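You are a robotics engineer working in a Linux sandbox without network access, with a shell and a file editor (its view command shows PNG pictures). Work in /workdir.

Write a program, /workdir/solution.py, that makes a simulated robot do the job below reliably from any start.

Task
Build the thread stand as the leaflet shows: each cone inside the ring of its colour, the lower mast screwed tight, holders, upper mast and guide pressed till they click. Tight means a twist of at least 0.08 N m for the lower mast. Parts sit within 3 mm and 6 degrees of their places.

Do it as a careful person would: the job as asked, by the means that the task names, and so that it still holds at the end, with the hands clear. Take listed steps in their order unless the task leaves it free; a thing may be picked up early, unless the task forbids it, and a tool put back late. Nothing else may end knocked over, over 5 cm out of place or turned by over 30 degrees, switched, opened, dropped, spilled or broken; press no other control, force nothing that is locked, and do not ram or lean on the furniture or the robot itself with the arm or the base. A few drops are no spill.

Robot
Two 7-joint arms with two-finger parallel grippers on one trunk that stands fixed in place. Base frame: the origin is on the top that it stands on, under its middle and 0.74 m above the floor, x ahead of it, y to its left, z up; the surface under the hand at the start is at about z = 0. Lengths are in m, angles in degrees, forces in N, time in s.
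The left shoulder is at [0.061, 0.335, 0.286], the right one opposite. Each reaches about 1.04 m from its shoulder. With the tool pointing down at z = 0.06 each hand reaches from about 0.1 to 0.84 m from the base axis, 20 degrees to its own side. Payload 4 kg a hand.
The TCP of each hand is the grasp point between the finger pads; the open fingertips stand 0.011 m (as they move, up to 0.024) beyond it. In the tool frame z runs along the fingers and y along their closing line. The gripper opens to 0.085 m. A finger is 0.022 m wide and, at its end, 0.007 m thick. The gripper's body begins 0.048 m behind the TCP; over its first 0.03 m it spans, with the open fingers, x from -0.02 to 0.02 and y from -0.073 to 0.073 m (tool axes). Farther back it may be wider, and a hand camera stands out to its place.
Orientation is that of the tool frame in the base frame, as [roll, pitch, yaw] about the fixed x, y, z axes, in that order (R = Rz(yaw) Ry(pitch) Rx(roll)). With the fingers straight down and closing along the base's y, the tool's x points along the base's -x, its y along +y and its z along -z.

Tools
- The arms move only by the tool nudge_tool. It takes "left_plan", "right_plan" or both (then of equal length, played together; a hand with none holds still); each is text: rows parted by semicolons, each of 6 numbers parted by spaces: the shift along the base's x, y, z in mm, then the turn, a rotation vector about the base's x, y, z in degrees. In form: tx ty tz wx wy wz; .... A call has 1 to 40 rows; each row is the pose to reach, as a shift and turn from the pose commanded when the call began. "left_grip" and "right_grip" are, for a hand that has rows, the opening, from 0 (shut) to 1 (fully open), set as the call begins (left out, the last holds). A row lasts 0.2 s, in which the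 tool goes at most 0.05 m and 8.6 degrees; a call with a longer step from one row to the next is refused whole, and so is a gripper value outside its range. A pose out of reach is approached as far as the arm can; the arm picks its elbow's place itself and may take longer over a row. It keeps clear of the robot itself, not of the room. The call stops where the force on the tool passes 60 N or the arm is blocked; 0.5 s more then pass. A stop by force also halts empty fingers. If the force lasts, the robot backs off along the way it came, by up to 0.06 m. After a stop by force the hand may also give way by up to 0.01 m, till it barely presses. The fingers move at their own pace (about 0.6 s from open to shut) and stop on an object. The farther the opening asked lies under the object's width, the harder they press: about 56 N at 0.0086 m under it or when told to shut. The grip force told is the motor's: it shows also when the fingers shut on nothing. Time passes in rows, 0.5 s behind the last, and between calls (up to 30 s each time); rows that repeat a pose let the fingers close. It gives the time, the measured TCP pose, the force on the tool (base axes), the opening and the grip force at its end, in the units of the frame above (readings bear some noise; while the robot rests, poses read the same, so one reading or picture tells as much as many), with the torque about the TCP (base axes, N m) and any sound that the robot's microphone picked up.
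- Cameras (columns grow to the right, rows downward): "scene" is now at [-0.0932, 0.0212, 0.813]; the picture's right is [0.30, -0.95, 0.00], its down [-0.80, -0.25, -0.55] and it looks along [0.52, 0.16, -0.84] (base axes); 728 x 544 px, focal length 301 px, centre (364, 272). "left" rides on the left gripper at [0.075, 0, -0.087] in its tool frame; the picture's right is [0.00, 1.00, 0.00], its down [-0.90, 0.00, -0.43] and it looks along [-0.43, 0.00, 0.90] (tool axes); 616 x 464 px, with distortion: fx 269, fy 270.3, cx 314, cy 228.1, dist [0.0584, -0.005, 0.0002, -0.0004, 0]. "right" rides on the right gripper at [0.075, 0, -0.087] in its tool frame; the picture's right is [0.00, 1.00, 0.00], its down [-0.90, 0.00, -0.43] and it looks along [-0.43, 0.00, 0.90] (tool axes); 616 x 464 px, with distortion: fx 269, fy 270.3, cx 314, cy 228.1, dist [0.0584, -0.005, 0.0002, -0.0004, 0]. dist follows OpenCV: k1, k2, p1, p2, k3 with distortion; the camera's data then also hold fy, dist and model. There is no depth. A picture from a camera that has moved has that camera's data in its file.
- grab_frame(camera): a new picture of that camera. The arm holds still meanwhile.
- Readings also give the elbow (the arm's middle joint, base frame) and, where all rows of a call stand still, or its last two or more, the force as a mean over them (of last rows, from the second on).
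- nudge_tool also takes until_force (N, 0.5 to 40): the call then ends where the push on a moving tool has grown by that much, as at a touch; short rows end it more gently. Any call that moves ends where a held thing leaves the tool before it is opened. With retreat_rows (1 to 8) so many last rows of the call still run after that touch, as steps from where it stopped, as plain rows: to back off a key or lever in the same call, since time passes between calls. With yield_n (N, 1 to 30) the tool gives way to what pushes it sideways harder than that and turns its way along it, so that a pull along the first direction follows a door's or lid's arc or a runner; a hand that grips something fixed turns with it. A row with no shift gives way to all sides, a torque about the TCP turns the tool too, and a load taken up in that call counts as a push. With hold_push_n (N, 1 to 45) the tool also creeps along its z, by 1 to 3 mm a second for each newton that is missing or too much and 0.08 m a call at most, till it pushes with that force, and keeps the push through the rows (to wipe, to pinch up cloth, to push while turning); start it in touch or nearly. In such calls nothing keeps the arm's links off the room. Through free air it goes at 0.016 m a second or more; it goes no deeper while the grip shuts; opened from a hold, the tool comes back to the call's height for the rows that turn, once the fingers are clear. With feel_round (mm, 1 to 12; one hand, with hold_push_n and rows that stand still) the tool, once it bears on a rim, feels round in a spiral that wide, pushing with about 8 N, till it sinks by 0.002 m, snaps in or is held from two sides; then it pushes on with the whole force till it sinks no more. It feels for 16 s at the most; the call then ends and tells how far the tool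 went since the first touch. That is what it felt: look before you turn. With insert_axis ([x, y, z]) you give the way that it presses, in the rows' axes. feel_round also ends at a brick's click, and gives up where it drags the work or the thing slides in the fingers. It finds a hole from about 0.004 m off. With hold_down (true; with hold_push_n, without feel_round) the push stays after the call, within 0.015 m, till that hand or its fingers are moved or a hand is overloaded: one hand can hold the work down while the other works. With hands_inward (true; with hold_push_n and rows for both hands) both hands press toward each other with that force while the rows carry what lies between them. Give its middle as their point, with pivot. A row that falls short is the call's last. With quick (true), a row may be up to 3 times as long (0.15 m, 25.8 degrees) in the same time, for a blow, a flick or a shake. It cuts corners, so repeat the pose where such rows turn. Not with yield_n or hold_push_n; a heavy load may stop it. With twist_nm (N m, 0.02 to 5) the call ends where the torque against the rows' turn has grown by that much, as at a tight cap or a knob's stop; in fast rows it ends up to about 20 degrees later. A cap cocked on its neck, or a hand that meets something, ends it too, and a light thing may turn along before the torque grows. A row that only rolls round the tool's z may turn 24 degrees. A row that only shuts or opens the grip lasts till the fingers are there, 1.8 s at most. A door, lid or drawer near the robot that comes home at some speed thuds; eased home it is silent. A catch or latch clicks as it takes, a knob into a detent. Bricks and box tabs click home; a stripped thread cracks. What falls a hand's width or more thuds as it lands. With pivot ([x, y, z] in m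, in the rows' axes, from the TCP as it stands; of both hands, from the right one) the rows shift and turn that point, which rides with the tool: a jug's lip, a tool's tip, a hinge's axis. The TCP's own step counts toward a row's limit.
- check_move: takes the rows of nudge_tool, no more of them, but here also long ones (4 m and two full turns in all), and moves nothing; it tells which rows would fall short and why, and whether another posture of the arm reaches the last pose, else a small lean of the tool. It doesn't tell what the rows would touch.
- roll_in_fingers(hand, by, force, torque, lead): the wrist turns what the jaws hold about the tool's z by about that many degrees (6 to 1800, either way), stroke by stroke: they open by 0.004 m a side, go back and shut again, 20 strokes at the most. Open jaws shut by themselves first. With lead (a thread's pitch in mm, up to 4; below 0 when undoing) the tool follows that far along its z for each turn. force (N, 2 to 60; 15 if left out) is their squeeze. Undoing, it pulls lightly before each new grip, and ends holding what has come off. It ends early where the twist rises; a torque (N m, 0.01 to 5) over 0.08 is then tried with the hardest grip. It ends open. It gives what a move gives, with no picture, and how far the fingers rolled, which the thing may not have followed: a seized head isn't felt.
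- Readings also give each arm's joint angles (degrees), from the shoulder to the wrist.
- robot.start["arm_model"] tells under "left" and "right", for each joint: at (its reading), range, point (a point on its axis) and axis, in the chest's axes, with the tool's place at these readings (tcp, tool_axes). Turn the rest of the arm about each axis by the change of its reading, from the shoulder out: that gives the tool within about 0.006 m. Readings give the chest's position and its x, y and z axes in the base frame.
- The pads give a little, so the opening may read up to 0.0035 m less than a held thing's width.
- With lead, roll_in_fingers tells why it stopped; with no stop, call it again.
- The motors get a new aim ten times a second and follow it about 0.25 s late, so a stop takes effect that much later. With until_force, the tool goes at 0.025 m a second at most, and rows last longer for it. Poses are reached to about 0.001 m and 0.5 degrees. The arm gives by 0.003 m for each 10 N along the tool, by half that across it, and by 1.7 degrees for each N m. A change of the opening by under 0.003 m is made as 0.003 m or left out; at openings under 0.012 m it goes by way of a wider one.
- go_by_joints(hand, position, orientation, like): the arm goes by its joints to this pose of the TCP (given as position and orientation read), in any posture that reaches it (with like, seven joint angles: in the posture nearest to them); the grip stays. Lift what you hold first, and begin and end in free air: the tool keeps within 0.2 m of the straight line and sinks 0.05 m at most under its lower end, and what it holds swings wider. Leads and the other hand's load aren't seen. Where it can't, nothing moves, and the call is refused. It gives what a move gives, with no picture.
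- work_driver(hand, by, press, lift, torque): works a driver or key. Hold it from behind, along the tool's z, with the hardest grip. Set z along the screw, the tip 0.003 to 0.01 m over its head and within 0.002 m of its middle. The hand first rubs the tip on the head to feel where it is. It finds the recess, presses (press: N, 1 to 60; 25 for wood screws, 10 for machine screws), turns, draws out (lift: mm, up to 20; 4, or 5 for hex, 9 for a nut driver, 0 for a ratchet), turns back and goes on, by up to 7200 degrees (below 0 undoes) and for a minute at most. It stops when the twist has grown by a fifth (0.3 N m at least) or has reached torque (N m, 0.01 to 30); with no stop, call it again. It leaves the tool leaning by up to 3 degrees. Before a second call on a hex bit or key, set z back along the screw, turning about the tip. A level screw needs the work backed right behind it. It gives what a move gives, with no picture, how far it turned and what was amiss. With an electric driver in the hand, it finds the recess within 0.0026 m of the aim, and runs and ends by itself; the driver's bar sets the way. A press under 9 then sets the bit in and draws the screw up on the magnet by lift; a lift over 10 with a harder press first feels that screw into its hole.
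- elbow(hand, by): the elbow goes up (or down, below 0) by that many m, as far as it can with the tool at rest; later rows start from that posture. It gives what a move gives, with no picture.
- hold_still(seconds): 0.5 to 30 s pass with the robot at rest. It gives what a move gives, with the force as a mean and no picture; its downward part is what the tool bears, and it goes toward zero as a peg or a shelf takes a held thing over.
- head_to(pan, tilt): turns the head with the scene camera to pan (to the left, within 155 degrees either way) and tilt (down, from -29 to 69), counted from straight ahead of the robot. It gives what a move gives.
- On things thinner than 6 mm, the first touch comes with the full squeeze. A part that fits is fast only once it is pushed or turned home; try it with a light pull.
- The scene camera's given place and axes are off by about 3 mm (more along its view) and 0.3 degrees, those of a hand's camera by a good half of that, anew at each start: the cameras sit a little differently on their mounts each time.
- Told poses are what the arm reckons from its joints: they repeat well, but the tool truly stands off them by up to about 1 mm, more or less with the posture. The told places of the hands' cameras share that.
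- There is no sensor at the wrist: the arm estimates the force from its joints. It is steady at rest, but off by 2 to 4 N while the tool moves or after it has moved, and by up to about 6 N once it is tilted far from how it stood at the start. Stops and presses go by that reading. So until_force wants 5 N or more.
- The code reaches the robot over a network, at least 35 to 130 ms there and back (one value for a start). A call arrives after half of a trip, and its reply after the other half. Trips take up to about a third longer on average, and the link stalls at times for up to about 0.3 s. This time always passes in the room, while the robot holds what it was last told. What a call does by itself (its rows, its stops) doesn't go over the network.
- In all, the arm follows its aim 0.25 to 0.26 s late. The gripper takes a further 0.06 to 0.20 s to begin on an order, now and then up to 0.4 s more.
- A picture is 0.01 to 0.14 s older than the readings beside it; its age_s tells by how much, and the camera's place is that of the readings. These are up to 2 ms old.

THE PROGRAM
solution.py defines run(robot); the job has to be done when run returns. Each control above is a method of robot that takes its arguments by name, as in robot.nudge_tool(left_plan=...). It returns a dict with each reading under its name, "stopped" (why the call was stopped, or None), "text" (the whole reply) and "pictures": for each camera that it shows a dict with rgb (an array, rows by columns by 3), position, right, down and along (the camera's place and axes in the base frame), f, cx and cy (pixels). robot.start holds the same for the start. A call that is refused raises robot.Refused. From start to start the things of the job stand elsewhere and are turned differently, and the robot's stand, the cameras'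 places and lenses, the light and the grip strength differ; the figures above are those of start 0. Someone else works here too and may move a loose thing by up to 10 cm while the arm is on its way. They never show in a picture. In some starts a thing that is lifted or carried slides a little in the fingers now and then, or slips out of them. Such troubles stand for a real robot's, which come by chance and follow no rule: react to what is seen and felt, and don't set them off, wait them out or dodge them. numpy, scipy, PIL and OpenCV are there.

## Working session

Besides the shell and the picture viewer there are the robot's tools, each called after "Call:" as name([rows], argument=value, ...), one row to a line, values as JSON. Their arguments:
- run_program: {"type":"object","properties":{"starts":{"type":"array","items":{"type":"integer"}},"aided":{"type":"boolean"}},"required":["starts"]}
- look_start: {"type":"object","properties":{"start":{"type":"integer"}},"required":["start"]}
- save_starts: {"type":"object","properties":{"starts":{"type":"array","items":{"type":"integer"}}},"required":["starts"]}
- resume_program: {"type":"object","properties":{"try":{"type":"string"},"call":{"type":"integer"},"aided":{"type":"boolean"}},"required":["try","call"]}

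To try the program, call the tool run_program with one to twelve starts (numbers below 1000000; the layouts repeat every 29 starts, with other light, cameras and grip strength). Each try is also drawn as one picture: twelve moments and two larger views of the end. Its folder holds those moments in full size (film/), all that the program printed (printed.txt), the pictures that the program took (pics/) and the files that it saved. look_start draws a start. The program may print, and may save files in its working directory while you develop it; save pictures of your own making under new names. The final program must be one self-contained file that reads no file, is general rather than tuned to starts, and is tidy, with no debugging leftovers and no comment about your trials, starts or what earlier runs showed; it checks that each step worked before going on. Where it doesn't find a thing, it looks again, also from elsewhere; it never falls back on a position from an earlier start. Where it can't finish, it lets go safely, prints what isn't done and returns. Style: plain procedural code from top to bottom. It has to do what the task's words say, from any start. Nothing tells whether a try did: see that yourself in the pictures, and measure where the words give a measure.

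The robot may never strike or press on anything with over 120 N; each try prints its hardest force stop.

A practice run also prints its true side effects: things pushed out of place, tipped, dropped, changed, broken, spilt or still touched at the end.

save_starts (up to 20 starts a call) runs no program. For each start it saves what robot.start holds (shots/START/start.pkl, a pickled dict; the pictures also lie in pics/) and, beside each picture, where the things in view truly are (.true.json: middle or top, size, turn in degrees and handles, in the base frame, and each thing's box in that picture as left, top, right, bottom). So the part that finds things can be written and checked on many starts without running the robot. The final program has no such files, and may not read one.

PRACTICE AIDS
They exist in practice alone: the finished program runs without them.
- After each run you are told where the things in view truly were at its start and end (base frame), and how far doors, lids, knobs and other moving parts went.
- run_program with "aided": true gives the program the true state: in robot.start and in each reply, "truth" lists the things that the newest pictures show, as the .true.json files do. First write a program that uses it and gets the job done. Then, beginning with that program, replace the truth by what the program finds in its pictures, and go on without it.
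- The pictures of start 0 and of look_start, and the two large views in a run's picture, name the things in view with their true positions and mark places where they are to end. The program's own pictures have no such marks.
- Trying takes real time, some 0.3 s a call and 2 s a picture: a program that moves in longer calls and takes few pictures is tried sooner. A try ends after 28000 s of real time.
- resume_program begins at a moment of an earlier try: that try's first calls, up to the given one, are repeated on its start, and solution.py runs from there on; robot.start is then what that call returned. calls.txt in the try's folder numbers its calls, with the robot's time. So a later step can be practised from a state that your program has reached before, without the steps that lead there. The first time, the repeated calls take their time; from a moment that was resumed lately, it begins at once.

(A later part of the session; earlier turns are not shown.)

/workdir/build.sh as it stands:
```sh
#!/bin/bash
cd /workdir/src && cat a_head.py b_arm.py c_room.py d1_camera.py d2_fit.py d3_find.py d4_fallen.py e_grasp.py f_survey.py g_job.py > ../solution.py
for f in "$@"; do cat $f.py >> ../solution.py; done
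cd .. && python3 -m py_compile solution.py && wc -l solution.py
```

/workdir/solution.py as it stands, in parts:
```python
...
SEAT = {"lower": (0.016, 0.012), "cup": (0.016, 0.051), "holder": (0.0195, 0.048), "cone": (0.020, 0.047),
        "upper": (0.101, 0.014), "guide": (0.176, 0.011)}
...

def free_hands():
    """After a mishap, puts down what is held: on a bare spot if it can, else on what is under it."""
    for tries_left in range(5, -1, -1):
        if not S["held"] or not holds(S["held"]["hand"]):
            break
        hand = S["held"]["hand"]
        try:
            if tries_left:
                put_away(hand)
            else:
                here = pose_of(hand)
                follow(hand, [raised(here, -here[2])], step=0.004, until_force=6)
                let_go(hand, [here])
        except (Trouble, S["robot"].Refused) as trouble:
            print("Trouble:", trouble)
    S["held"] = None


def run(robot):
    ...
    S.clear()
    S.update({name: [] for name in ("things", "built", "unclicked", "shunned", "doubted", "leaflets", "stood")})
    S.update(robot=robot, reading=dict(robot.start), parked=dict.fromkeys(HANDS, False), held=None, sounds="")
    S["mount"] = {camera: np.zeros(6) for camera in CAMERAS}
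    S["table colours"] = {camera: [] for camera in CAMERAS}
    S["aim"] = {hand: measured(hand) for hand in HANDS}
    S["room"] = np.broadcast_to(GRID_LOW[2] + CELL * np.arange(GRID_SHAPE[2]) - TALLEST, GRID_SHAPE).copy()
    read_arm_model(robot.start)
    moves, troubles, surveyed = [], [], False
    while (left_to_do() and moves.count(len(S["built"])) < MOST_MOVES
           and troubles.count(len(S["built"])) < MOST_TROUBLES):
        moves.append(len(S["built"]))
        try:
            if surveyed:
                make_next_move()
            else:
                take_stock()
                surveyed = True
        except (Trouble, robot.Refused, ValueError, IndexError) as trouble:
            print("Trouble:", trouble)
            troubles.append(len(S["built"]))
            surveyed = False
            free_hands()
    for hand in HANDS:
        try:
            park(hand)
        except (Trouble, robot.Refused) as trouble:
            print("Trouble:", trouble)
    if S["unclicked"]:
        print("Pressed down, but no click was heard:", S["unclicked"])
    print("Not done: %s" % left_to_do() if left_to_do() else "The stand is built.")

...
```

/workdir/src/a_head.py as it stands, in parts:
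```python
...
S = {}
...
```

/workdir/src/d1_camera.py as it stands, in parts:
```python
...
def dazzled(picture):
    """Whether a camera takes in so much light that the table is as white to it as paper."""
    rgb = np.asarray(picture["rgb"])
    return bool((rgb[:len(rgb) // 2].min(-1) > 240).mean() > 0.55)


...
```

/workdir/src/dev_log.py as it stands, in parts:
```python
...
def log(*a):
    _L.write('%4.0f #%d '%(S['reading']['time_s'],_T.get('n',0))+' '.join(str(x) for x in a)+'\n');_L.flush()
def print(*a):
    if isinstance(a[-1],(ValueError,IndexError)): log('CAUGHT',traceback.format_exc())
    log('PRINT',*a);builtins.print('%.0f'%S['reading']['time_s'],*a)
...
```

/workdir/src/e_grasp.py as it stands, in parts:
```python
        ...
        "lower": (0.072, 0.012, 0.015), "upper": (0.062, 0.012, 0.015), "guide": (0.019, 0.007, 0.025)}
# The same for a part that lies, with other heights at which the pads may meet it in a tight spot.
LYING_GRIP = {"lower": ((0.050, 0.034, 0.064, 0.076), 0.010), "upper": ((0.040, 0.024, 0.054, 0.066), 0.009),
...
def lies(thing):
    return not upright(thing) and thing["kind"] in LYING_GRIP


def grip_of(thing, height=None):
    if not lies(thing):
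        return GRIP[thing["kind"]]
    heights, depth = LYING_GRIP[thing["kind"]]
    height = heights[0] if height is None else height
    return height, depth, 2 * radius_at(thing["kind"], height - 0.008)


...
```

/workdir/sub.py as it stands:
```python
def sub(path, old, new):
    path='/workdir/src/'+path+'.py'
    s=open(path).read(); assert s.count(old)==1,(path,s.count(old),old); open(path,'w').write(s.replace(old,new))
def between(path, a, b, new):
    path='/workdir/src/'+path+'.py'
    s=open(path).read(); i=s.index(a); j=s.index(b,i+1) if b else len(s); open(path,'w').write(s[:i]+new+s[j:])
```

```bash
cd /workdir && for s in 30 49; do echo == $s; grep -B6 -A5 "Trouble" runs/030_start$s/log.txt | grep -v "nudge_tool stopped" | cut -c1-170; done; grep -h "WRIST\|REFUSED\|CAUGHT\|CRASH" runs/030_*/log.txt | cut -c1-220;  grep -h " press " runs/030_*/log.txt | awk '{printf "%s/%s/%s ",$4,$5,$6}'; echo; grep -h "roll_in.*twist" runs/030_*/log.txt | wc -l
```

```text
== 30
 130 #62 SURVEY cpu 30 MB 540 13 of 13 leaflets 2 [('lower', 0.63, '[436 -69 12]', 'lying')]
 130 #62 PLAN lower 0 right [407 -40 26](315 -45 0) [280 -10 0] 
 170 #70   locate lower True 0.38 d[1.2 4.1 0.3] -
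 172 #72   locate lower True 0.62 d[0.2 -0.4 0.7] -
 178 #76   hold 0.18 w14.8 F43 d[0.0 0.0] 0.0 -
 181 #78 PRINT Trouble: the right hand was stopped on its way: stopped in row 11 (right hand): the held thing left the tool; the commanded pose is now the measured one
 262 #129   close looks [('lower', 0.61, '[366 -35 12]'), ('holder', 0.46, '[661 33 0]')] 8
 262 #129 SURVEY cpu 51 MB 568 13 of 13 leaflets 2 [('lower', 0.66, '[365 -35 12]', 'lying')]
 262 #129 PLAN lower 0 right [310 -21 29](347 -45 -8) [280 -10 0] 
 314 #137   locate lower True 0.45 d[0.8 4.7 -0.0] -
 317 #139   locate lower True 0.48 d[-0.0 -0.5 0.0] -
--
 825 #380   hold 0.40 w38.8 F27 d[0.0 0.0] 0.0 -
 834 #385   locate cone True 0.70 d[1.5 1.2 -0.0] -
 834 #385 PLAN cone 0 left [481 301 92](0 0 0) seat 
 853 #393   locate cone True 0.83 d[-3.5 -3.5 -0.0] -
 855 #395   locate cone True 0.82 d[-0.0 -0.2 -0.0] -
 861 #398 PRINT Trouble: the cone is not between the fingers
 900 #424 SURVEY cpu 8 MB 568 4 of 4 leaflets 2 []
 900 #424 PLAN cone 0 left [480 299 92](0 0 0) seat 
 912 #428   locate cone True 0.85 d[-0.8 -0.9 -0.0] -
 914 #430   locate cone True 0.81 d[-0.1 0.1 -0.0] -
 920 #434   hold 0.50 w37.6 F20 d[0.0 0.0] 0.0 -
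== 49
 660 #286   SEATED cone 0 0.83 h0.9 t0 True truth -
 660 #286 PLAN cone 1 left [115 16 86](20 40 0) [490 350 0] cpu 5
 669 #290   locate cone True 0.74 d[-0.5 0.5 0.1] -
 671 #292   locate cone True 0.74 d[0.4 0.1 0.2] -
 677 #296   hold 0.59 w40.3 F26 d[0.0 0.0] 0.0 -
 682 #298 PRINT Trouble: the left hand was stopped on its way: stopped in row 20 (left hand): the held thing left the tool; the commanded pose is now the measured one
 774 #345   close looks [('cone', 0.81, '[421 319 0]')] 4
 774 #345 SURVEY cpu 27 MB 543 4 of 4 leaflets 2 []
 774 #345 PLAN cone 1 left [422 319 92](10 0 0) seat 
 810 #353   locate cone True 0.84 d[-0.8 0.6 -0.0] -
 813 #355   locate cone True 0.81 d[0.0 -0.2 -0.1] -
--
 872 #389   press 0.2 snap F17
 877 #393   stand True 0.96 d[-0.5 0.4] 0.0 -
 877 #393   SEATED upper 0 0.74 h0.7 t0 True truth -
 877 #393 PLAN guide 0 left [812 137 36](358 -20 0) [490 350 0] 
 897 #401   locate guide True 0.79 d[0.9 0.5 0.0] -
 899 #403   locate guide False 0.01 d[0.0 0.0 0.0] -
 902 #404 PRINT Trouble: the guide is no longer where it was
 997 #451   close looks [('guide', 0.7, '[759 141 -0]')] 4
 997 #451 SURVEY cpu 42 MB 543 2 of 2 leaflets 2 []
 997 #451 PLAN guide 0 left [758 142 35](355 -5 0) seat 
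1047 #459   locate guide True 0.74 d[0.5 -0.2 0.0] -
1050 #461   locate guide True 0.74 d[0.1 -0.2 -0.0] -
0.7/snap/F27 0.3/snap/F19 0.1/snap/F30 -16.2/F38/ 2.1/snap/F34 -6.9/snap/F34 -0.2/snap/F29 0.2/snap/F26 0.1/snap/F28 -0.7/snap/F29 0.2/snap/F24 -0.0/snap/F30 0.1/snap/F27 0.2/snap/F24 -0.1/snap/F28 -0.1/snap/F38 0.9/snap/F22 0.7/snap/F27 1.2/snap/F19 0.2/snap/F17 0.3/snap/F41 0.1/snap/F25 0.3/snap/F21 0.3/snap/F26 -0.5/snap/F23 -0.3/snap/F37 
5
```

```bash
cd /workdir && tail -42 runs/030_start30/log.txt | cut -c1-190
```

```text
 859 #398    * nudge_tool stopped in row 6 (left hand): the held thing left the tool; the commanded pose is now the measured one  
 861 #398 PRINT Trouble: the cone is not between the fingers
 900 #424 SURVEY cpu 8 MB 568 4 of 4 leaflets 2 []
 900 #424 PLAN cone 0 left [480 299 92](0 0 0) seat 
 912 #428   locate cone True 0.85 d[-0.8 -0.9 -0.0] -
 914 #430   locate cone True 0.81 d[-0.1 0.1 -0.0] -
 920 #434   hold 0.50 w37.6 F20 d[0.0 0.0] 0.0 -
 923 #437   hold 0.45 w37.6 F20 d[0.0 0.0] 0.0 -
 923 #437   stand True 0.96 d[-0.5 -0.1] 0.1 -
 929 #439   sink 13.2 off [0.1 -0.1] lean -0.4
 948 #441   sink 5.3 off [-0.1 0.3] lean -0.4
 952 #444   stand True 0.96 d[-0.1 -0.2] -0.0 -
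 952 #444   SEATED cone 0 0.79 h1.4 t0 True truth -
 952 #444 PLAN upper 0 right [185 59 86](70 0 0) seat 
 970 #452   locate upper True 0.75 d[0.7 2.2 -0.0] -
 972 #454   locate upper True 0.74 d[-0.1 -0.1 -0.0] -
 978 #458   hold 0.46 w14.8 F41 d[0.0 0.0] 0.0 -
 981 #461   hold 0.30 w14.8 F40 d[0.0 0.0] 0.0 -
 981 #461   stand True 0.95 d[2.1 3.1] 0.2 -
 986 #463   sink 1.5 off [0.0 -0.6] lean -0.1
 998 #473   press -16.2  F38
1003 #477   stand True 0.96 d[0.0 -0.3] -0.0 -
1003 #477   SEATED upper 0 0.70 h3.8 t0 False truth -
1003 #477 PLAN upper 0 right [401 105 179](50 0 0) seat 
1004 #481   locate upper True 0.56 d[-0.1 0.2 0.4] -
1006 #483   locate upper True 0.70 d[-0.1 0.0 -0.3] -
1016 #489    * nudge_tool None snap 
1018 #490   press 2.1 snap F34
1023 #494   stand True 0.97 d[-0.0 0.4] 0.0 -
1023 #494   SEATED upper 0 0.67 h1.9 t0 True truth -
1023 #494 PLAN guide 0 left [785 282 35](360 -5 0) seat 
1042 #502   locate guide True 0.75 d[0.2 -0.2 0.0] -
1044 #504   locate guide True 0.72 d[0.2 -0.0 0.0] -
1050 #508   hold 0.38 w26.0 F48 d[0.0 0.0] 0.0 -
1057 #511   hold 0.36 w26.0 F48 d[0.0 0.0] 0.0 -
1057 #511   stand True 0.92 d[-1.6 -3.4] -0.2 -
1061 #513   sink 1.9 off [0.5 0.6] lean -5.0
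1066 #518    * nudge_tool None snap 
1069 #519   press -6.9 snap F34
1073 #523   stand True 0.96 d[0.1 0.2] 0.0 -
1073 #523   SEATED guide 0 0.70 h-0.2 t0 True truth -
1082 #526 PRINT The stand is built.
```

```bash
cd /workdir && cat > q.py <<'E'
import glob,re
R=[]
for f in sorted(glob.glob('runs/0*/log.txt')):
    if int(f[5:8])<16: continue
    kind=None;F=None
    for l in open(f):
        m=re.search(r'PLAN (\w+)',l)
        if m: kind=m.group(1)
        m=re.search(r'hold .* F(\d+)',l)
        if m: F=m.group(1)
        m=re.search(r' press (\S+) (\S*) ?F(-?\d+)',l)
        if m: R.append((f[5:-8],kind,F,float(m.group(1)),m.group(2),m.group(3)))
print(len(R))
for k in('holder','upper','guide'): print(k,sum(r[1]==k for r in R),'grip',sorted(int(r[2]) for r in R if r[1]==k)[:4],[r for r in R if r[1]==k and (r[3]<-2.5 or 'snap' not in r[4])])
E
python3 q.py; sed -n 463,475p runs/030_start30/calls.txt | tr '\n' ';'
```

```text
284
holder 217 grip [36, 37, 37, 37] [('019_start14', 'holder', '44', -19.9, '', '54'), ('019_start14', 'holder', '44', -8.2, '', '54'), ('019_start14', 'holder', '44', -8.7, '', '53'), ('019_start14', 'holder', '44', -8.2, '', '53'), ('019_start14', 'holder', '44', -7.5, '', '54'), ('019_start14', 'holder', '44', -7.5, '', '55'), ('019_start14', 'holder', '44', -8.4, '', '55'), ('019_start14', 'holder', '44', -7.9, '', '55'), ('019_start14', 'holder', '44', -7.6, '', '55'), ('019_start14', 'holder', '44', -7.9, '', '55'), ('019_start14', 'holder', '44', -7.6, '', '53'), ('019_start14', 'holder', '44', -8.1, '', '55'), ('019_start14', 'holder', '44', -7.6, '', '55'), ('019_start14', 'holder', '44', -7.8, '', '54'), ('019_start14', 'holder', '44', -8.1, '', '54'), ('019_start14', 'holder', '44', -7.7, '', '53'), ('019_start14', 'holder', '44',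 -7.9, '', '54'), ('019_start14', 'holder', '44', -8.1, '', '55'), ('019_start14', 'holder', '44', -7.8, '', '53'), ('019_start14', 'holder', '44', -7.2, '', '53'), ('019_start14', 'holder', '44', -7.8, '', '55'), ('019_start14', 'holder', '44', -7.5, '', '54'), ('019_start14', 'holder', '44', -8.2, '', '56'), ('019_start14', 'holder', '44', -7.9, '', '55'), ('019_start14', 'holder', '44', -7.8, '', '53'), ('019_start14', 'holder', '44', -8.6, '', '53'), ('019_start14', 'holder', '44', -8.1, '', '53'), ('019_start14', 'holder', '44', -8.0, '', '54'), ('019_start14', 'holder', '44', -8.1, '', '54'), ('019_start14', 'holder', '44', -8.0, '', '54'), ('019_start14', 'holder', '44', -7.5, '', '54'), ('019_start14', 'holder', '44', -8.4, '', '54'), ('019_start14', 'holder', '44', -8.1, '', '54'), ('019_start14', 'holder', '44', -8.0, '', '53'), ('019_start14', 'holder', '44', -8.5, '', '54'), ('019_start14', 'holder', '44', -7.9, '', '54'), ('019_start14', 'holder', '44', -8.2, '', '55'), ('019_start14', 'holder', '44', -7.9, '', '54'), ('019_start14', 'holder', '44', -7.9, '', '54'), ('019_start14', 'holder', '44', -8.1, '', '54'), ('019_start14', 'holder', '44', -7.7, '', '55'), ('019_start14', 'holder', '44', -7.9, '', '55'), ('019_start14', 'holder', '44', -7.8, '', '53'), ('019_start14', 'holder', '44', -8.5, '', '54'), ('019_start14', 'holder', '44', -7.9, '', '54'), ('019_start14', 'holder', '44', -7.8, '', '54'), ('019_start14', 'holder', '44', -7.6, '', '53'), ('019_start14', 'holder', '44', -7.9, '', '53'), ('019_start14', 'holder', '44', -8.8, '', '54'), ('019_start14', 'holder', '44', -8.2, '', '56'), ('019_start14', 'holder', '44', -8.0, '', '55'), ('019_start14', 'holder', '44', -7.5, '', '54'), ('019_start14', 'holder', '44', -7.5, '', '53'), ('019_start14', 'holder',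 '44', -7.7, '', '55'), ('019_start14', 'holder', '44', -7.6, '', '54'), ('019_start14', 'holder', '44', -7.6, '', '54'), ('019_start14', 'holder', '44', -8.0, '', '54'), ('019_start14', 'holder', '44', -8.0, '', '56'), ('019_start14', 'holder', '44', -8.0, '', '53'), ('019_start14', 'holder', '44', -8.5, '', '53'), ('019_start14', 'holder', '44', -8.1, '', '53'), ('019_start14', 'holder', '44', -8.8, '', '54'), ('019_start14', 'holder', '44', -8.4, '', '54'), ('019_start14', 'holder', '44', -7.8, '', '54'), ('019_start14', 'holder', '44', -8.1, '', '55'), ('019_start14', 'holder', '44', -7.7, '', '54'), ('019_start14', 'holder', '44', -7.9, '', '54'), ('019_start14', 'holder', '44', -8.1, '', '54'), ('019_start14', 'holder', '44', -8.0, '', '54'), ('019_start14', 'holder', '44', -8.7, '', '55'), ('019_start14', 'holder', '44', -8.6, '', '55'), ('019_start14', 'holder', '44', -8.5, '', '54'), ('019_start14', 'holder', '44', -8.3, '', '56'), ('019_start14', 'holder', '44', -8.2, '', '53'), ('019_start14', 'holder', '44', -8.2, '', '55'), ('019_start14', 'holder', '44', -7.8, '', '55'), ('019_start14', 'holder', '44', -8.4, '', '55'), ('019_start14', 'holder', '44', -8.2, '', '54'), ('019_start14', 'holder', '44', -7.8, '', '53'), ('019_start14', 'holder', '44', -8.4, '', '54'), ('019_start14', 'holder', '44', -8.5, '', '54'), ('019_start14', 'holder', '44', -7.9, '', '53'), ('019_start14', 'holder', '44', -8.1, '', '53'), ('019_start14', 'holder', '44', -8.5, '', '55'), ('019_start14', 'holder', '44', -7.8, '', '55'), ('019_start14', 'holder', '44', -8.6, '', '54'), ('019_start14', 'holder', '44', -8.3, '', '55'), ('019_start14', 'holder', '44', -8.1, '', '54'), ('019_start14', 'holder', '44', -7.7, '', '53'), ('019_start14', 'holder', '44', -7.9, '', '55'), ('019_start14',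 'holder', '44', -8.3, '', '54'), ('019_start14', 'holder', '44', -7.7, '', '53'), ('019_start14', 'holder', '44', -8.0, '', '54'), ('019_start14', 'holder', '44', -8.0, '', '54'), ('019_start14', 'holder', '44', -8.1, '', '55'), ('019_start14', 'holder', '44', -7.8, '', '55'), ('019_start14', 'holder', '44', -7.7, '', '54'), ('019_start14', 'holder', '44', -7.8, '', '54'), ('019_start14', 'holder', '44', -7.3, '', '53'), ('019_start14', 'holder', '44', -8.2, '', '55')]
upper 34 grip [34, 35, 35, 37] [('030_start30', 'upper', '40', -16.2, '', '38')]
guide 33 grip [39, 40, 40, 40] [('020_start14', 'guide', '49', -5.3, 'snap', '42'), ('020_start17', 'guide', '43', -4.8, 'snap', '33'), ('023_start28', 'guide', '52', -6.9, 'snap', '38'), ('025_start30', 'guide', '49', -5.7, 'snap', '42'), ('030_start30', 'guide', '48', -6.9, 'snap', '34')]
```

```bash
cd /workdir && cat > q.py <<'E'
from sub import *
sub('e_grasp','''# The same for a part that lies,''','''# The upper mast is pressed a second time by its peg, so that the fingertips come to bear on its shoulder.
PEG_GRIP = (0.082, 0.0045, 0.008)
# The same for a part that lies,''')
sub('e_grasp','''# The same for a part that lies, with other heights at which the pads may meet it in a tight spot.''','''# For a part that lies: the usual height and others for a tight spot, and the distance from the fingertips.''')
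sub('e_grasp','''def grip_of(thing, height=None):
    if not lies(thing):
''','''def grip_of(thing, height=None):
    """The height of the grip on a thing, its distance from the fingertips, and the thing's width there."""
    if thing["kind"] == "upper" and thing.get("threaded"):
        return PEG_GRIP
    if not lies(thing):
''')
E
python3 q.py; cat > src/dev_weak.py <<'E'


_press=press
def press(hand,q,clicks):
    t=S['held']['thing']
    if t['kind']=='upper' and not t.get('threaded'):
        log('SKIP PRESS');return False
    return _press(hand,q,clicks)
_G={}
def _wash(p):
    return {**p,'rgb':np.clip(np.asarray(p['rgb'],np.float32)*_G['gain'],0,255).astype(np.uint8)}
_make=make_view
def make_view(camera,picture):
    return _make(camera,_wash(picture) if camera==_G.get('hand') else picture)
_run2=run
def run(robot):
    b=[x for x in robot.start['truth'] if 'stand base' in x['name']][0]
    hand='left' if b['centre'][1]>0 else 'right'
    rgb=np.asarray(robot.start['pictures']['scene']['rgb'],np.float32)
    own=np.asarray(robot.start['pictures'][hand]['rgb'],np.float32)[:232].reshape(-1,3)
    wood=own[(own[:,0]>1.1*own[:,1])&(own[:,1]>1.15*own[:,2])&(own[:,0]<1.35*own[:,1])]
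    _G.update(hand=hand,gain=258/np.median(wood[:,2]))
    robot.start['pictures'][hand]=_wash(robot.start['pictures'][hand])
    builtins.print('washed',_G,dazzled(robot.start['pictures'][hand]))
    _run2(robot)
E
./build.sh dev_log dev_weak
```

```text
2393 solution.py
```

Call:
run_program(starts=[1019,1007], aided=true)

```text
start 1019: the program ran to its end; ended at 885 s after 438 calls; force stops 0; side effects: none; picture: runs/031_start1019/film.png
truly, at the start (base frame, m): thread stand base middle [0.316, -0.148, 0.034], turned -89.0 degrees; cone cup middle [0.154, -0.059, 0.006], turned -107.0 degrees; cone cup middle [0.245, 0.044, 0.006], turned 168.0 degrees; blue thread cone middle [0.261, -0.307, 0.05], turned 21.0 degrees; cone cup middle [0.343, 0.071, 0.006], turned -5.0 degrees; yellow thread cone middle [0.259, -0.407, 0.05], turned -133.0 degrees; cone holder middle [0.164, 0.02, 0.02], turned 119.0 degrees; cone holder middle [0.329, 0.156, 0.02], turned 160.0 degrees; cone holder middle [0.174, 0.199, 0.02], turned -65.0 degrees; lower mast middle [0.147, -0.378, 0.01], turned 170.0 degrees; upper mast middle [0.385, -0.365, 0.055], turned -69.0 degrees; thread guide middle [0.389, 0.312, 0.011], turned -100.0 degrees; thread stand leaflet middle [0.582, -0.272, 0.133], turned -77.0 degrees; music box leaflet middle [0.586, 0.215, 0.133], turned 90.0 degrees; peg block middle [0.375, -0.339, 0.011], turned -69.0 degrees
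truly, at the end (base frame, m): thread stand base middle [0.316, -0.148, 0.034], turned -89.0 degrees; cone cup middle [0.256, -0.149, 0.022], turned -66.0 degrees; red thread cone middle [0.257, -0.15, 0.07], turned 114.0 degrees; cone cup middle [0.347, -0.199, 0.022], turned -150.0 degrees; blue thread cone middle [0.346, -0.199, 0.07], turned 32.0 degrees; cone cup middle [0.345, -0.095, 0.022], turned -35.0 degrees; yellow thread cone middle [0.345, -0.095, 0.07], turned -73.0 degrees; cone holder middle [0.347, -0.199, 0.04], turned 160.0 degrees; lower mast middle [0.316, -0.148, 0.066], turned 172.0 degrees; upper mast middle [0.316, -0.148, 0.144], turned -19.0 degrees; thread guide middle [0.301, -0.148, 0.187], turned -88.0 degrees; small yellow t-shirt middle [0.176, -0.79, 0.034], its own corners (two of the hem, then the upper outer ends) [[0.08, -0.825, 0.007], [0.17, -0.831, 0.003], [0.245, -0.861, 0.002], [0.143, -0.695, 0.002]], the middle of its top edge [0.277, -0.753, 0.01], 23% lying open
washed {'hand': 'right', 'gain': np.float32(3.1463416)} True
206 Trouble: the guide is no longer where it was
885 The stand is built.

start 1007: the program ran to its end; ended at 1168 s after 598 calls; force stops 0; side effects: none; picture: runs/031_start1007/film.png
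truly, at the start (base frame, m): thread stand base middle [0.4, 0.15, 0.034], turned 180.0 degrees; cone cup middle [0.736, 0.171, 0.006], turned -123.0 degrees; red thread cone middle [0.088, 0.079, 0.05], turned 133.0 degrees; cone cup middle [0.575, 0.119, 0.006], turned 12.0 degrees; blue thread cone middle [0.251, 0.339, 0.05], turned -30.0 degrees; cone cup middle [0.58, 0.379, 0.006], turned 31.0 degrees; yellow thread cone middle [0.206, 0.187, 0.05], turned 129.0 degrees; cone holder middle [0.581, 0.201, 0.02], turned 40.0 degrees; cone holder middle [0.647, 0.172, 0.02], turned -89.0 degrees; cone holder middle [0.735, 0.075, 0.02], turned -113.0 degrees; lower mast middle [0.567, 0.05, 0.01], turned 22.0 degrees; upper mast middle [0.194, 0.031, 0.055], turned 176.0 degrees; thread guide middle [0.859, 0.221, 0.011], turned 82.0 degrees; thread stand leaflet middle [0.296, -0.16, 0.133], turned -176.0 degrees; peg block middle [0.222, 0.03, 0.011], turned 176.0 degrees; new comb middle [0.405, -0.324, 0.016], turned 0.0 degrees
truly, at the end (base frame, m): thread stand base middle [0.4, 0.15, 0.034], turned -180.0 degrees; cone cup middle [0.348, 0.119, 0.022], turned -83.0 degrees; red thread cone middle [0.4, 0.21, 0.07], turned 113.0 degrees; cone cup middle [0.452, 0.119, 0.022], turned -27.0 degrees; blue thread cone middle [0.347, 0.12, 0.07], turned -41.0 degrees; cone cup middle [0.399, 0.21, 0.022], turned -43.0 degrees; yellow thread cone middle [0.452, 0.12, 0.07], turned 69.0 degrees; cone holder middle [0.4, 0.21, 0.04], turned -5.0 degrees; cone holder middle [0.452, 0.12, 0.04], turned 122.0 degrees; lower mast middle [0.4, 0.15, 0.066], turned -106.0 degrees; upper mast middle [0.4, 0.15, 0.144], turned 155.0 degrees; thread guide middle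 [0.4, 0.165, 0.187], turned -179.0 degrees; motor middle [-0.115, -0.31, 0.018], turned 0.0 degrees; receiver middle [-0.058, -0.305, 0.009], turned 0.0 degrees
washed {'hand': 'left', 'gain': np.float32(1.9846153)} True
499 Trouble: the left hand was stopped on its way: stopped in row 8 (left hand): the held thing left the tool; the commanded pose is now the measured one
636 Trouble: the holder is no longer where it was
744 Trouble: the holder is no longer where it was
1004 Trouble: the upper is not between the fingers
1168 The stand is built.
```

```bash
cd /workdir && for s in 1019 1007; do echo == $s; grep -A9 "SKIP PRESS" runs/031_start$s/log.txt | cut -c1-150; done; grep -B3 -A3 "no longer" runs/031_start1007/log.txt runs/031_start1019/log.txt -h | cut -c1-200; grep "PRINT Trouble: the upper" -B5 -A3 runs/031_start1007/log.txt | cut -c1-150
```

```text
== 1019
 809 #387 SKIP PRESS
 812 #390   stand True 0.91 d[0.1 -0.3] 0.0 e[0.0 -0.7] y0
 812 #390   SEATED upper 0 0.19 h1.7 t0 True truth e[0.0 -0.7 -0.5]
 812 #390 PLAN upper 0 left [316 -148 204](300 0 0) seat 
 829 #398   locate upper True 0.72 d[0.4 1.3 -1.4] e[0.2 1.0 -0.9]
 831 #400   locate upper True 0.75 d[-0.5 0.6 -2.5] e[-0.3 1.7 -3.4]
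 839 #405    * nudge_tool None snap 
 841 #406   press -3.7 snap F18
 846 #410   stand True 0.93 d[-0.5 1.0] -0.0 e[-0.5 0.4] y0
 846 #410   SEATED upper 0 0.73 h-0.4 t0 True truth e[-0.5 0.4 0.5]
== 1007
1071 #530 SKIP PRESS
1074 #533   stand True 0.94 d[-0.3 0.3] 0.0 e[-1.2 0.5] y0
1074 #533   SEATED upper 0 0.69 h3.5 t0 True truth e[-1.2 0.5 -1.1]
1074 #533 PLAN upper 0 left [399 151 206](330 0 0) seat 
1091 #541   locate upper True 0.52 d[3.9 -1.8 1.6] e[2.7 -1.1 4.1]
1093 #543   locate upper True 0.52 d[-3.4 0.5 -3.1] e[-0.7 -0.5 1.0]
1101 #547    * nudge_tool None snap 
1103 #548   press 0.7 snap F24
1107 #552   stand True 0.96 d[0.7 -1.3] 0.1 e[-0.4 -0.8] y0
1107 #552   SEATED upper 0 0.49 h0.7 t0 True truth e[-0.4 -0.8 -0.1]
 633 #286   locate holder True 0.37 d[-1.4 3.0 0.1] e[6.2 -0.8 -1.3] y28 tilt 98/97
 633 #286 PLAN holder 2 left [484 351 25](-4 45 0) [480 350 0] 
 636 #290   locate holder False 0.16 d[0.0 0.0 0.0] e[6.2 -0.8 -1.3] y28 tilt 98/97
 636 #290 PRINT Trouble: the holder is no longer where it was
 697 #329   close looks [('holder', 0.64, '[453 355 19]')] 4
 697 #329 SURVEY cpu 39 MB 551 7 of 7 leaflets 2 [('holder', 0.68, '[452 354 21]', 'lying')]
 697 #329 PLAN holder 2 left [477 353 26](-2 40 0) [480 350 0] 
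 744 #337   locate holder False 0.07 d[0.0 0.0 0.0] e[-0.2 0.7 1.7] y21 tilt 92/97
 744 #337 PRINT Trouble: the holder is no longer where it was
 800 #375   close looks [('holder', 0.67, '[452 354 20]')] 4
 800 #375 SURVEY cpu 38 MB 551 7 of 7 leaflets 2 [('holder', 0.73, '[452 354 20]', 'lying')]
 800 #375 PLAN holder 2 left [477 352 26](-3 40 0) [480 350 0] 
--
 190 #88   hold 0.33 w39.6 F31 d[0.0 0.0] 0.0 e[-0.4 -0.9 -0.7] tilt 0/1
 199 #93   locate cone True 0.61 d[-0.8 -0.5 0.0] e[0.0 -1.1 -0.3]
 199 #93 PLAN lower 0 right [140 -398 26](-108 45 0) [420 10 0] 
 206 #97 PRINT Trouble: the guide is no longer where it was
 270 #136   close looks [('lower', 0.52, '[161 -331 12]')] 4
 270 #136 SURVEY cpu 25 MB 625 13 of 13 leaflets 3 [('lower', 0.63, '[162 -331 12]', 'lying')]
 270 #136 PLAN lower 0 right [140 -398 26](-108 45 0) [420 10 0] 
 993 #480   SEATED cone 1 0.75 h1.0 t0 True truth e[-0.1 0.2 -0.2]
 993 #480 PLAN upper 0 right [193 32 86](70 0 0) seat 
 996 #484   locate upper True 0.77 d[-0.3 -0.6 -0.0] e[-1.1 0.4 -0.1]
 998 #486   locate upper True 0.76 d[0.2 0.1 -0.0] e[-0.9 0.5 -0.1]
1002 #489    * nudge_tool stopped in row 6 (right hand): the held thing left the tool; the commanded pose is now the measured one  
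1004 #489 PRINT Trouble: the upper is not between the fingers
1045 #515 SURVEY cpu 7 MB 551 3 of 3 leaflets 2 []
1045 #515 PLAN upper 0 right [193 32 86](70 0 0) seat 
1056 #519   locate upper True 0.77 d[-0.1 -0.5 -0.0] e[-0.5 0.3 -0.1]
```

```bash
cd /workdir && cat > q.py <<'E'
from sub import *
sub('f_survey','''        return False
    thing.update(fitted)
    return True
''','''        return False
    thing.update(fitted)
    if "on" in thing:
        thing["foot"][2] = max(thing["foot"][2], SEAT[thing["kind"]][0])
    return True
''')
sub('g_job','''def free_hands():''','''def free_hands(mishaps):''')
sub('g_job','''        except (Trouble, S["robot"].Refused) as trouble:
            print("Trouble:", trouble)
    S["held"] = None''','''        except mishaps as trouble:
            print("Trouble:", trouble)
    S["held"] = None''')
sub('g_job','''    moves, troubles, surveyed = [], [], False
''','''    mishaps = (Trouble, robot.Refused, ValueError, IndexError)
    moves, troubles, surveyed = [], [], False
''')
sub('g_job','''        except (Trouble, robot.Refused, ValueError, IndexError) as trouble:''','''        except mishaps as trouble:''')
sub('g_job','''            free_hands()
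''','''            free_hands(mishaps)
''')
sub('g_job','''        except (Trouble, robot.Refused) as trouble:''','''        except mishaps as trouble:''')
E
python3 q.py; ./build.sh && python3 wrap.py; awk 'length>120' solution.py | wc -l; grep -n "open(\|pickle\|truth\|log(" solution.py | grep -v "np.log\|taken as log"; grep -n "^ *#\|  # " solution.py | cut -c1-150; tail -42 solution.py; cp -r src tmp/src_bak8; md5sum solution.py
```

```text
2302 solution.py
0
15:# The kit, in metres. A profile lists (radius, height) along a part's axis from its foot.
33:# A leaflet on its easel as prisms (half length, corners across and up): plate, board, the part with the struts.
37:# The height of a fitted part's foot, and how far above that the part first meets what it goes onto.
40:# A part that tilts by less than this many degrees stands true.
43:# What the program knows while it runs: readings, aims, things seen, the map of the room.
77:# ---------------------------------------------------------------- the arms
78:# A pose is (x, y, z, yaw, lean, tilt): the TCP, the bearing of the camera's side of the hand, the lean
79:# about the closing line (positive: the wrist goes to the camera's side) and the closing line's own tilt.
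256:# ---------------------------------------------------------------- what the hand must keep clear of
587:# ---------------------------------------------------------------- pictures
589:# Colours are taken as log(red / green), called warm, and log(green / blue), called sallow.
753:# ---------------------------------------------------------------- fitting the parts' shapes to pictures
956:# ---------------------------------------------------------------- finding things
960:# For each kind its material, and the levels at which to look for it when it stands.
1276:# ---------------------------------------------------------------- finding a part that has fallen or leans
1391:# ---------------------------------------------------------------- choosing grips
1393:# Height on the part where the pads' middle line meets its axis, that point's distance from
1394:# the fingertips, and the part's width there.
1397:# The upper mast is pressed a second time by its peg, so that the fingertips come to bear on its shoulder.
1399:# For a part that lies: the usual height and others for a tight spot, and the distance from the fingertips.
1407:# How much wider than a part the jaws open, and the room to spare that is plenty.
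1716:# ---------------------------------------------------------------- looking about
1906:# ---------------------------------------------------------------- taking and carrying
1908:# How far under a part's width the jaws are sent.
2087:# ---------------------------------------------------------------- fitting parts to the stand
2191:# ---------------------------------------------------------------- the job
2194:# For one part: how many moves, and how many of them gone wrong, before it is given up.
                follow(hand, [raised(here, -here[2])], step=0.004, until_force=6)
                let_go(hand, [here])
        except mishaps as trouble:
            print("Trouble:", trouble)
    S["held"] = None


def run(robot):
    """Takes stock, then makes one move after another; after a mishap it frees the hands and takes stock anew."""
    cv2.setNumThreads(1)
    S.clear()
    S.update({name: [] for name in ("things", "built", "unclicked", "shunned", "doubted", "leaflets", "stood")})
    S.update(robot=robot, reading=dict(robot.start), parked=dict.fromkeys(HANDS, False), held=None, sounds="")
    S["mount"] = {camera: np.zeros(6) for camera in CAMERAS}
    S["table colours"] = {camera: [] for camera in CAMERAS}
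    S["aim"] = {hand: measured(hand) for hand in HANDS}
    S["room"] = np.broadcast_to(GRID_LOW[2] + CELL * np.arange(GRID_SHAPE[2]) - TALLEST, GRID_SHAPE).copy()
    read_arm_model(robot.start)
    mishaps = (Trouble, robot.Refused, ValueError, IndexError)
    moves, troubles, surveyed = [], [], False
    while (left_to_do() and moves.count(len(S["built"])) < MOST_MOVES
           and troubles.count(len(S["built"])) < MOST_TROUBLES):
        moves.append(len(S["built"]))
        try:
            if surveyed:
                make_next_move()
            else:
                take_stock()
                surveyed = True
        except mishaps as trouble:
            print("Trouble:", trouble)
            troubles.append(len(S["built"]))
            surveyed = False
            free_hands(mishaps)
    for hand in HANDS:
        try:
            park(hand)
        except mishaps as trouble:
            print("Trouble:", trouble)
    if S["unclicked"]:
        print("Pressed down, but no click was heard:", S["unclicked"])
    print("Not done: %s" % left_to_do() if left_to_do() else "The stand is built.")
7c6c7c6a54f0d1fa7fc9605fdb5dddfd  solution.py
```

Call:
run_program(starts=[2903,2908,2914,2922,2927])

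```text
start 2903: the program ran to its end; ended at 1375 s after 646 calls; force stops 0; side effects: none; picture: runs/032_start2903/film.png
truly, at the start (base frame, m): thread stand base middle [0.283, -0.137, 0.034], turned -91.0 degrees; cone cup middle [0.319, 0.129, 0.006], turned -60.0 degrees; red thread cone middle [0.361, -0.461, 0.05], turned 55.0 degrees; cone cup middle [0.133, 0.045, 0.006], turned -134.0 degrees; blue thread cone middle [0.454, -0.479, 0.05], turned 29.0 degrees; cone cup middle [0.341, 0.023, 0.006], turned -104.0 degrees; yellow thread cone middle [0.159, -0.365, 0.05], turned -85.0 degrees; cone holder middle [0.235, 0.143, 0.02], turned -155.0 degrees; cone holder middle [0.146, 0.189, 0.02], turned 107.0 degrees; cone holder middle [0.406, 0.211, 0.02], turned -48.0 degrees; lower mast middle [0.385, -0.358, 0.016], turned -102.0 degrees; upper mast middle [0.336, -0.346, 0.055], turned -80.0 degrees; thread guide middle [0.357, 0.342, 0.011], turned 70.0 degrees; thread stand leaflet middle [0.616, -0.232, 0.133], turned -90.0 degrees; music box leaflet middle [0.586, 0.215, 0.133], turned 90.0 degrees; peg block middle [0.332, -0.318, 0.011], turned -80.0 degrees
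truly, at the end (base frame, m): thread stand base middle [0.282, -0.137, 0.034], turned -91.0 degrees; cone cup middle [0.311, -0.189, 0.022], turned -141.0 degrees; red thread cone middle [0.222, -0.135, 0.07], turned 115.0 degrees; cone cup middle [0.313, -0.085, 0.022], turned 175.0 degrees; blue thread cone middle [0.311, -0.19, 0.07], turned 106.0 degrees; cone cup middle [0.222, -0.135, 0.022], turned -165.0 degrees; yellow thread cone middle [0.312, -0.085, 0.07], turned -45.0 degrees; cone holder middle [0.311, -0.189, 0.04], turned -20.0 degrees; lower mast middle [0.282, -0.137, 0.066], turned 171.0 degrees; upper mast middle [0.282, -0.137, 0.144], turned -28.0 degrees; thread guide middle [0.289, -0.15, 0.187], turned 29.0 degrees; small yellow t-shirt middle [0.176, -0.79, 0.034], its own corners (two of the hem, then the upper outer ends) [[0.08, -0.825, 0.007], [0.17, -0.831, 0.003], [0.245, -0.861, 0.002], [0.143, -0.695, 0.002]], the middle of its top edge [0.277, -0.753, 0.01], 23% lying open
Trouble: the lower is no longer where it was
Trouble: the cup is no longer where it was
Trouble: the cone is not between the fingers
The stand is built.

start 2908: the program ran to its end; ended at 720 s after 360 calls; force stops 0; side effects: none; picture: runs/032_start2908/film.png
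truly, at the start (base frame, m): thread stand base middle [0.389, 0.248, 0.034], turned -135.0 degrees; cone cup middle [0.343, 0.545, 0.006], turned 28.0 degrees; red thread cone middle [0.159, 0.255, 0.05], turned 50.0 degrees; cone cup middle [0.531, 0.552, 0.006], turned -109.0 degrees; blue thread cone middle [0.214, 0.376, 0.05], turned -161.0 degrees; cone cup middle [0.575, 0.338, 0.006], turned -64.0 degrees; yellow thread cone middle [0.206, 0.038, 0.05], turned 15.0 degrees; cone holder middle [0.56, 0.459, 0.02], turned 108.0 degrees; cone holder middle [0.427, 0.42, 0.02], turned 66.0 degrees; cone holder middle [0.673, 0.396, 0.02], turned -148.0 degrees; lower mast middle [0.318, 0.127, 0.01], turned -35.0 degrees; upper mast middle [0.324, 0.017, 0.055], turned -128.0 degrees; thread guide middle [0.686, 0.665, 0.011], turned 68.0 degrees; thread stand leaflet middle [0.518, -0.04, 0.133], turned -145.0 degrees; peg block middle [0.341, 0.039, 0.011], turned -128.0 degrees; main shaft middle [0.289, -0.317, 0.06], turned 45.0 degrees
truly, at the end (base frame, m): thread stand base middle [0.389, 0.248, 0.034], turned -135.0 degrees; cone cup middle [0.373, 0.19, 0.022], turned 30.0 degrees; red thread cone middle [0.346, 0.29, 0.07], turned -170.0 degrees; cone cup middle [0.346, 0.291, 0.022], turned -179.0 degrees; blue thread cone middle [0.373, 0.19, 0.07], turned 160.0 degrees; cone cup middle [0.447, 0.263, 0.022], turned -84.0 degrees; yellow thread cone middle [0.447, 0.264, 0.07], turned 65.0 degrees; cone holder middle [0.447, 0.263, 0.04], turned 110.0 degrees; cone holder middle [0.373, 0.19, 0.04], turned 114.0 degrees; lower mast middle [0.389, 0.248, 0.066], turned 13.0 degrees; upper mast middle [0.389, 0.248, 0.144], turned -87.0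 degrees; thread guide middle [0.385, 0.233, 0.187], turned -15.0 degrees; flybar middle [0.112, -0.496, 0.009], turned 45.0 degrees; building stand middle [0.166, -0.576, 0.01], turned 45.0 degrees
The stand is built.

start 2914: the program ran to its end; ended at 989 s after 469 calls; force stops 0; side effects: none; picture: runs/032_start2914/film.png
truly, at the start (base frame, m): thread stand base middle [0.306, -0.059, 0.034], turned -90.0 degrees; cone cup middle [0.161, 0.274, 0.006], turned -94.0 degrees; red thread cone middle [0.294, -0.284, 0.05], turned -46.0 degrees; cone cup middle [0.132, -0.003, 0.006], turned -123.0 degrees; blue thread cone middle [0.187, -0.211, 0.05], turned 98.0 degrees; cone cup middle [0.302, 0.117, 0.006], turned -52.0 degrees; yellow thread cone middle [0.18, -0.332, 0.05], turned -41.0 degrees; cone holder middle [0.405, 0.392, 0.02], turned 32.0 degrees; cone holder middle [0.421, 0.234, 0.02], turned -63.0 degrees; cone holder middle [0.083, 0.163, 0.02], turned -110.0 degrees; lower mast middle [0.445, -0.145, 0.01], turned -85.0 degrees; upper mast middle [0.395, -0.292, 0.055], turned -88.0 degrees; thread guide middle [0.279, 0.42, 0.011], turned 48.0 degrees; music box leaflet middle [0.586, 0.315, 0.133], turned 90.0 degrees; thread stand leaflet middle [0.59, -0.129, 0.133], turned -90.0 degrees; peg block middle [0.394, -0.264, 0.011], turned -88.0 degrees
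truly, at the end (base frame, m): thread stand base middle [0.342, -0.022, 0.034], turned -89.0 degrees; cone cup middle [0.372, -0.074, 0.022], turned -124.0 degrees; red thread cone middle [0.283, -0.022, 0.07], turned -16.0 degrees; cone cup middle [0.372, 0.03, 0.022], turned -163.0 degrees; blue thread cone middle [0.373, -0.074, 0.07], turned 128.0 degrees; cone cup middle [0.282, -0.022, 0.022], turned -32.0 degrees; yellow thread cone middle [0.371, 0.031, 0.07], turned -101.0 degrees; cone holder middle [0.372, -0.073, 0.04], turned -80.0 degrees; lower mast middle [0.342, -0.022, 0.066], turned -84.0 degrees; upper mast middle [0.342, -0.022, 0.144], turned -51.0 degrees; thread guide middle [0.349, -0.035, 0.187], turned 30.0 degrees; small yellow t-shirt middle [0.176, -0.69, 0.034], its own corners (two of the hem, then the upper outer ends) [[0.08, -0.725, 0.007], [0.17, -0.731, 0.003], [0.245, -0.761, 0.002], [0.143, -0.595, 0.002]], the middle of its top edge [0.277, -0.653, 0.01], 23% lying open
Trouble: the lower is no longer where it was
The stand is built.

start 2922: the program ran to its end; ended at 848 s after 410 calls; force stops 0; side effects: none; picture: runs/032_start2922/film.png
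truly, at the start (base frame, m): thread stand base middle [0.397, 0.194, 0.034], turned -180.0 degrees; cone cup middle [0.566, 0.232, 0.006], turned -177.0 degrees; red thread cone middle [0.008, 0.169, 0.051], turned -160.0 degrees; cone cup middle [0.587, 0.085, 0.006], turned -172.0 degrees; blue thread cone middle [0.219, 0.216, 0.05], turned 43.0 degrees; cone cup middle [0.722, 0.185, 0.006], turned 82.0 degrees; yellow thread cone middle [0.09, 0.224, 0.05], turned 2.0 degrees; cone holder middle [0.667, 0.084, 0.02], turned -77.0 degrees; cone holder middle [0.683, 0.014, 0.02], turned 68.0 degrees; cone holder middle [0.511, 0.425, 0.02], turned -156.0 degrees; lower mast middle [0.338, 0.066, 0.01], turned -71.0 degrees; upper mast middle [0.188, 0.065, 0.055], turned -159.0 degrees; thread guide middle [0.843, 0.155, 0.011], turned -171.0 degrees; thread stand leaflet middle [0.286, -0.103, 0.133], turned 178.0 degrees; peg block middle [0.214, 0.075, 0.011], turned -159.0 degrees; new comb middle [0.405, -0.324, 0.016], turned 0.0 degrees
truly, at the end (base frame, m): thread stand base middle [0.398, 0.194, 0.034], turned 180.0 degrees; cone cup middle [0.449, 0.163, 0.022], turned -158.0 degrees; red thread cone middle [0.398, 0.254, 0.07], turned -31.0 degrees; cone cup middle [0.346, 0.164, 0.022], turned -154.0 degrees; blue thread cone middle [0.346, 0.165, 0.07], turned 33.0 degrees; cone cup middle [0.398, 0.254, 0.022], turned 32.0 degrees; yellow thread cone middle [0.451, 0.164, 0.07], turned 22.0 degrees; cone holder middle [0.45, 0.163, 0.04], turned -1.0 degrees; cone holder middle [0.398, 0.254, 0.04], turned -70.0 degrees; lower mast middle [0.398, 0.194, 0.066], turned 0.0 degrees; upper mast middle [0.398, 0.194, 0.144], turned -168.0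 degrees; thread guide middle [0.398, 0.209, 0.187], turned -180.0 degrees; motor middle [-0.115, -0.31, 0.018], turned 0.0 degrees; receiver middle [-0.058, -0.305, 0.009], turned 0.0 degrees
The stand is built.

start 2927: the program ran to its end; ended at 1555 s after 652 calls; force stops 0; side effects: none; picture: runs/032_start2927/film.png
truly, at the start (base frame, m): thread stand base middle [0.325, -0.09, 0.034], turned -91.0 degrees; cone cup middle [0.109, -0.016, 0.006], turned -118.0 degrees; red thread cone middle [0.202, -0.488, 0.05], turned 69.0 degrees; cone cup middle [0.318, 0.1, 0.006], turned -111.0 degrees; blue thread cone middle [0.24, -0.26, 0.05], turned -55.0 degrees; cone cup middle [0.427, 0.124, 0.006], turned -48.0 degrees; yellow thread cone middle [0.191, -0.347, 0.05], turned 32.0 degrees; cone holder middle [0.18, 0.194, 0.02], turned -51.0 degrees; cone holder middle [0.299, 0.199, 0.02], turned -164.0 degrees; cone holder middle [0.216, 0.06, 0.02], turned -123.0 degrees; lower mast middle [0.375, -0.371, 0.018], turned -155.0 degrees; upper mast middle [0.355, -0.34, 0.055], turned -75.0 degrees; thread guide middle [0.3, 0.335, 0.011], turned 122.0 degrees; music box leaflet middle [0.586, 0.265, 0.133], turned 90.0 degrees; thread stand leaflet middle [0.595, -0.241, 0.133], turned -97.0 degrees; peg block middle [0.348, -0.313, 0.011], turned -75.0 degrees
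truly, at the end (base frame, m): thread stand base middle [0.325, -0.09, 0.034], turned -91.0 degrees; cone cup middle [0.109, -0.016, 0.006], turned -118.0 degrees; red thread cone middle [0.202, -0.488, 0.05], turned 69.0 degrees; cone cup middle [0.318, 0.1, 0.006], turned -111.0 degrees; blue thread cone middle [0.24, -0.26, 0.05], turned -55.0 degrees; cone cup middle [0.427, 0.124, 0.006], turned -48.0 degrees; yellow thread cone middle [0.191, -0.347, 0.05], turned 32.0 degrees; cone holder middle [0.18, 0.194, 0.02], turned -51.0 degrees; cone holder middle [0.299, 0.199, 0.02], turned -164.0 degrees; cone holder middle [0.216, 0.06, 0.02], turned -123.0 degrees; lower mast middle [0.373, -0.369, 0.018], turned -161.0 degrees; upper mast middle [0.131, -0.147, 0.043], turned -5.0 degrees; thread guide middle [0.3, 0.335, 0.011], turned 122.0 degrees; small yellow t-shirt middle [0.176, -0.74, 0.034], its own corners (two of the hem, then the upper outer ends) [[0.08, -0.775, 0.007], [0.17, -0.781, 0.003], [0.245, -0.811, 0.002], [0.143, -0.645, 0.002]], the middle of its top edge [0.277, -0.703, 0.01], 23% lying open
Trouble: the lower is no longer where it was
Trouble: the lower is no longer where it was
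Trouble: the lower is not between the fingers
Trouble: the lower is no longer where it was
Trouble: no lower is to be seen
Trouble: no lower is to be seen
Trouble: the fingers did not shut on the lower as they should
Not done: [('lower', 0), ('cup', 0), ('cup', 1), ('cup', 2), ('holder', 0), ('holder', 1), ('holder', 2), ('cone', 0), ('cone', 1), ('cone', 2), ('upper', 0), ('guide', 0)]
```

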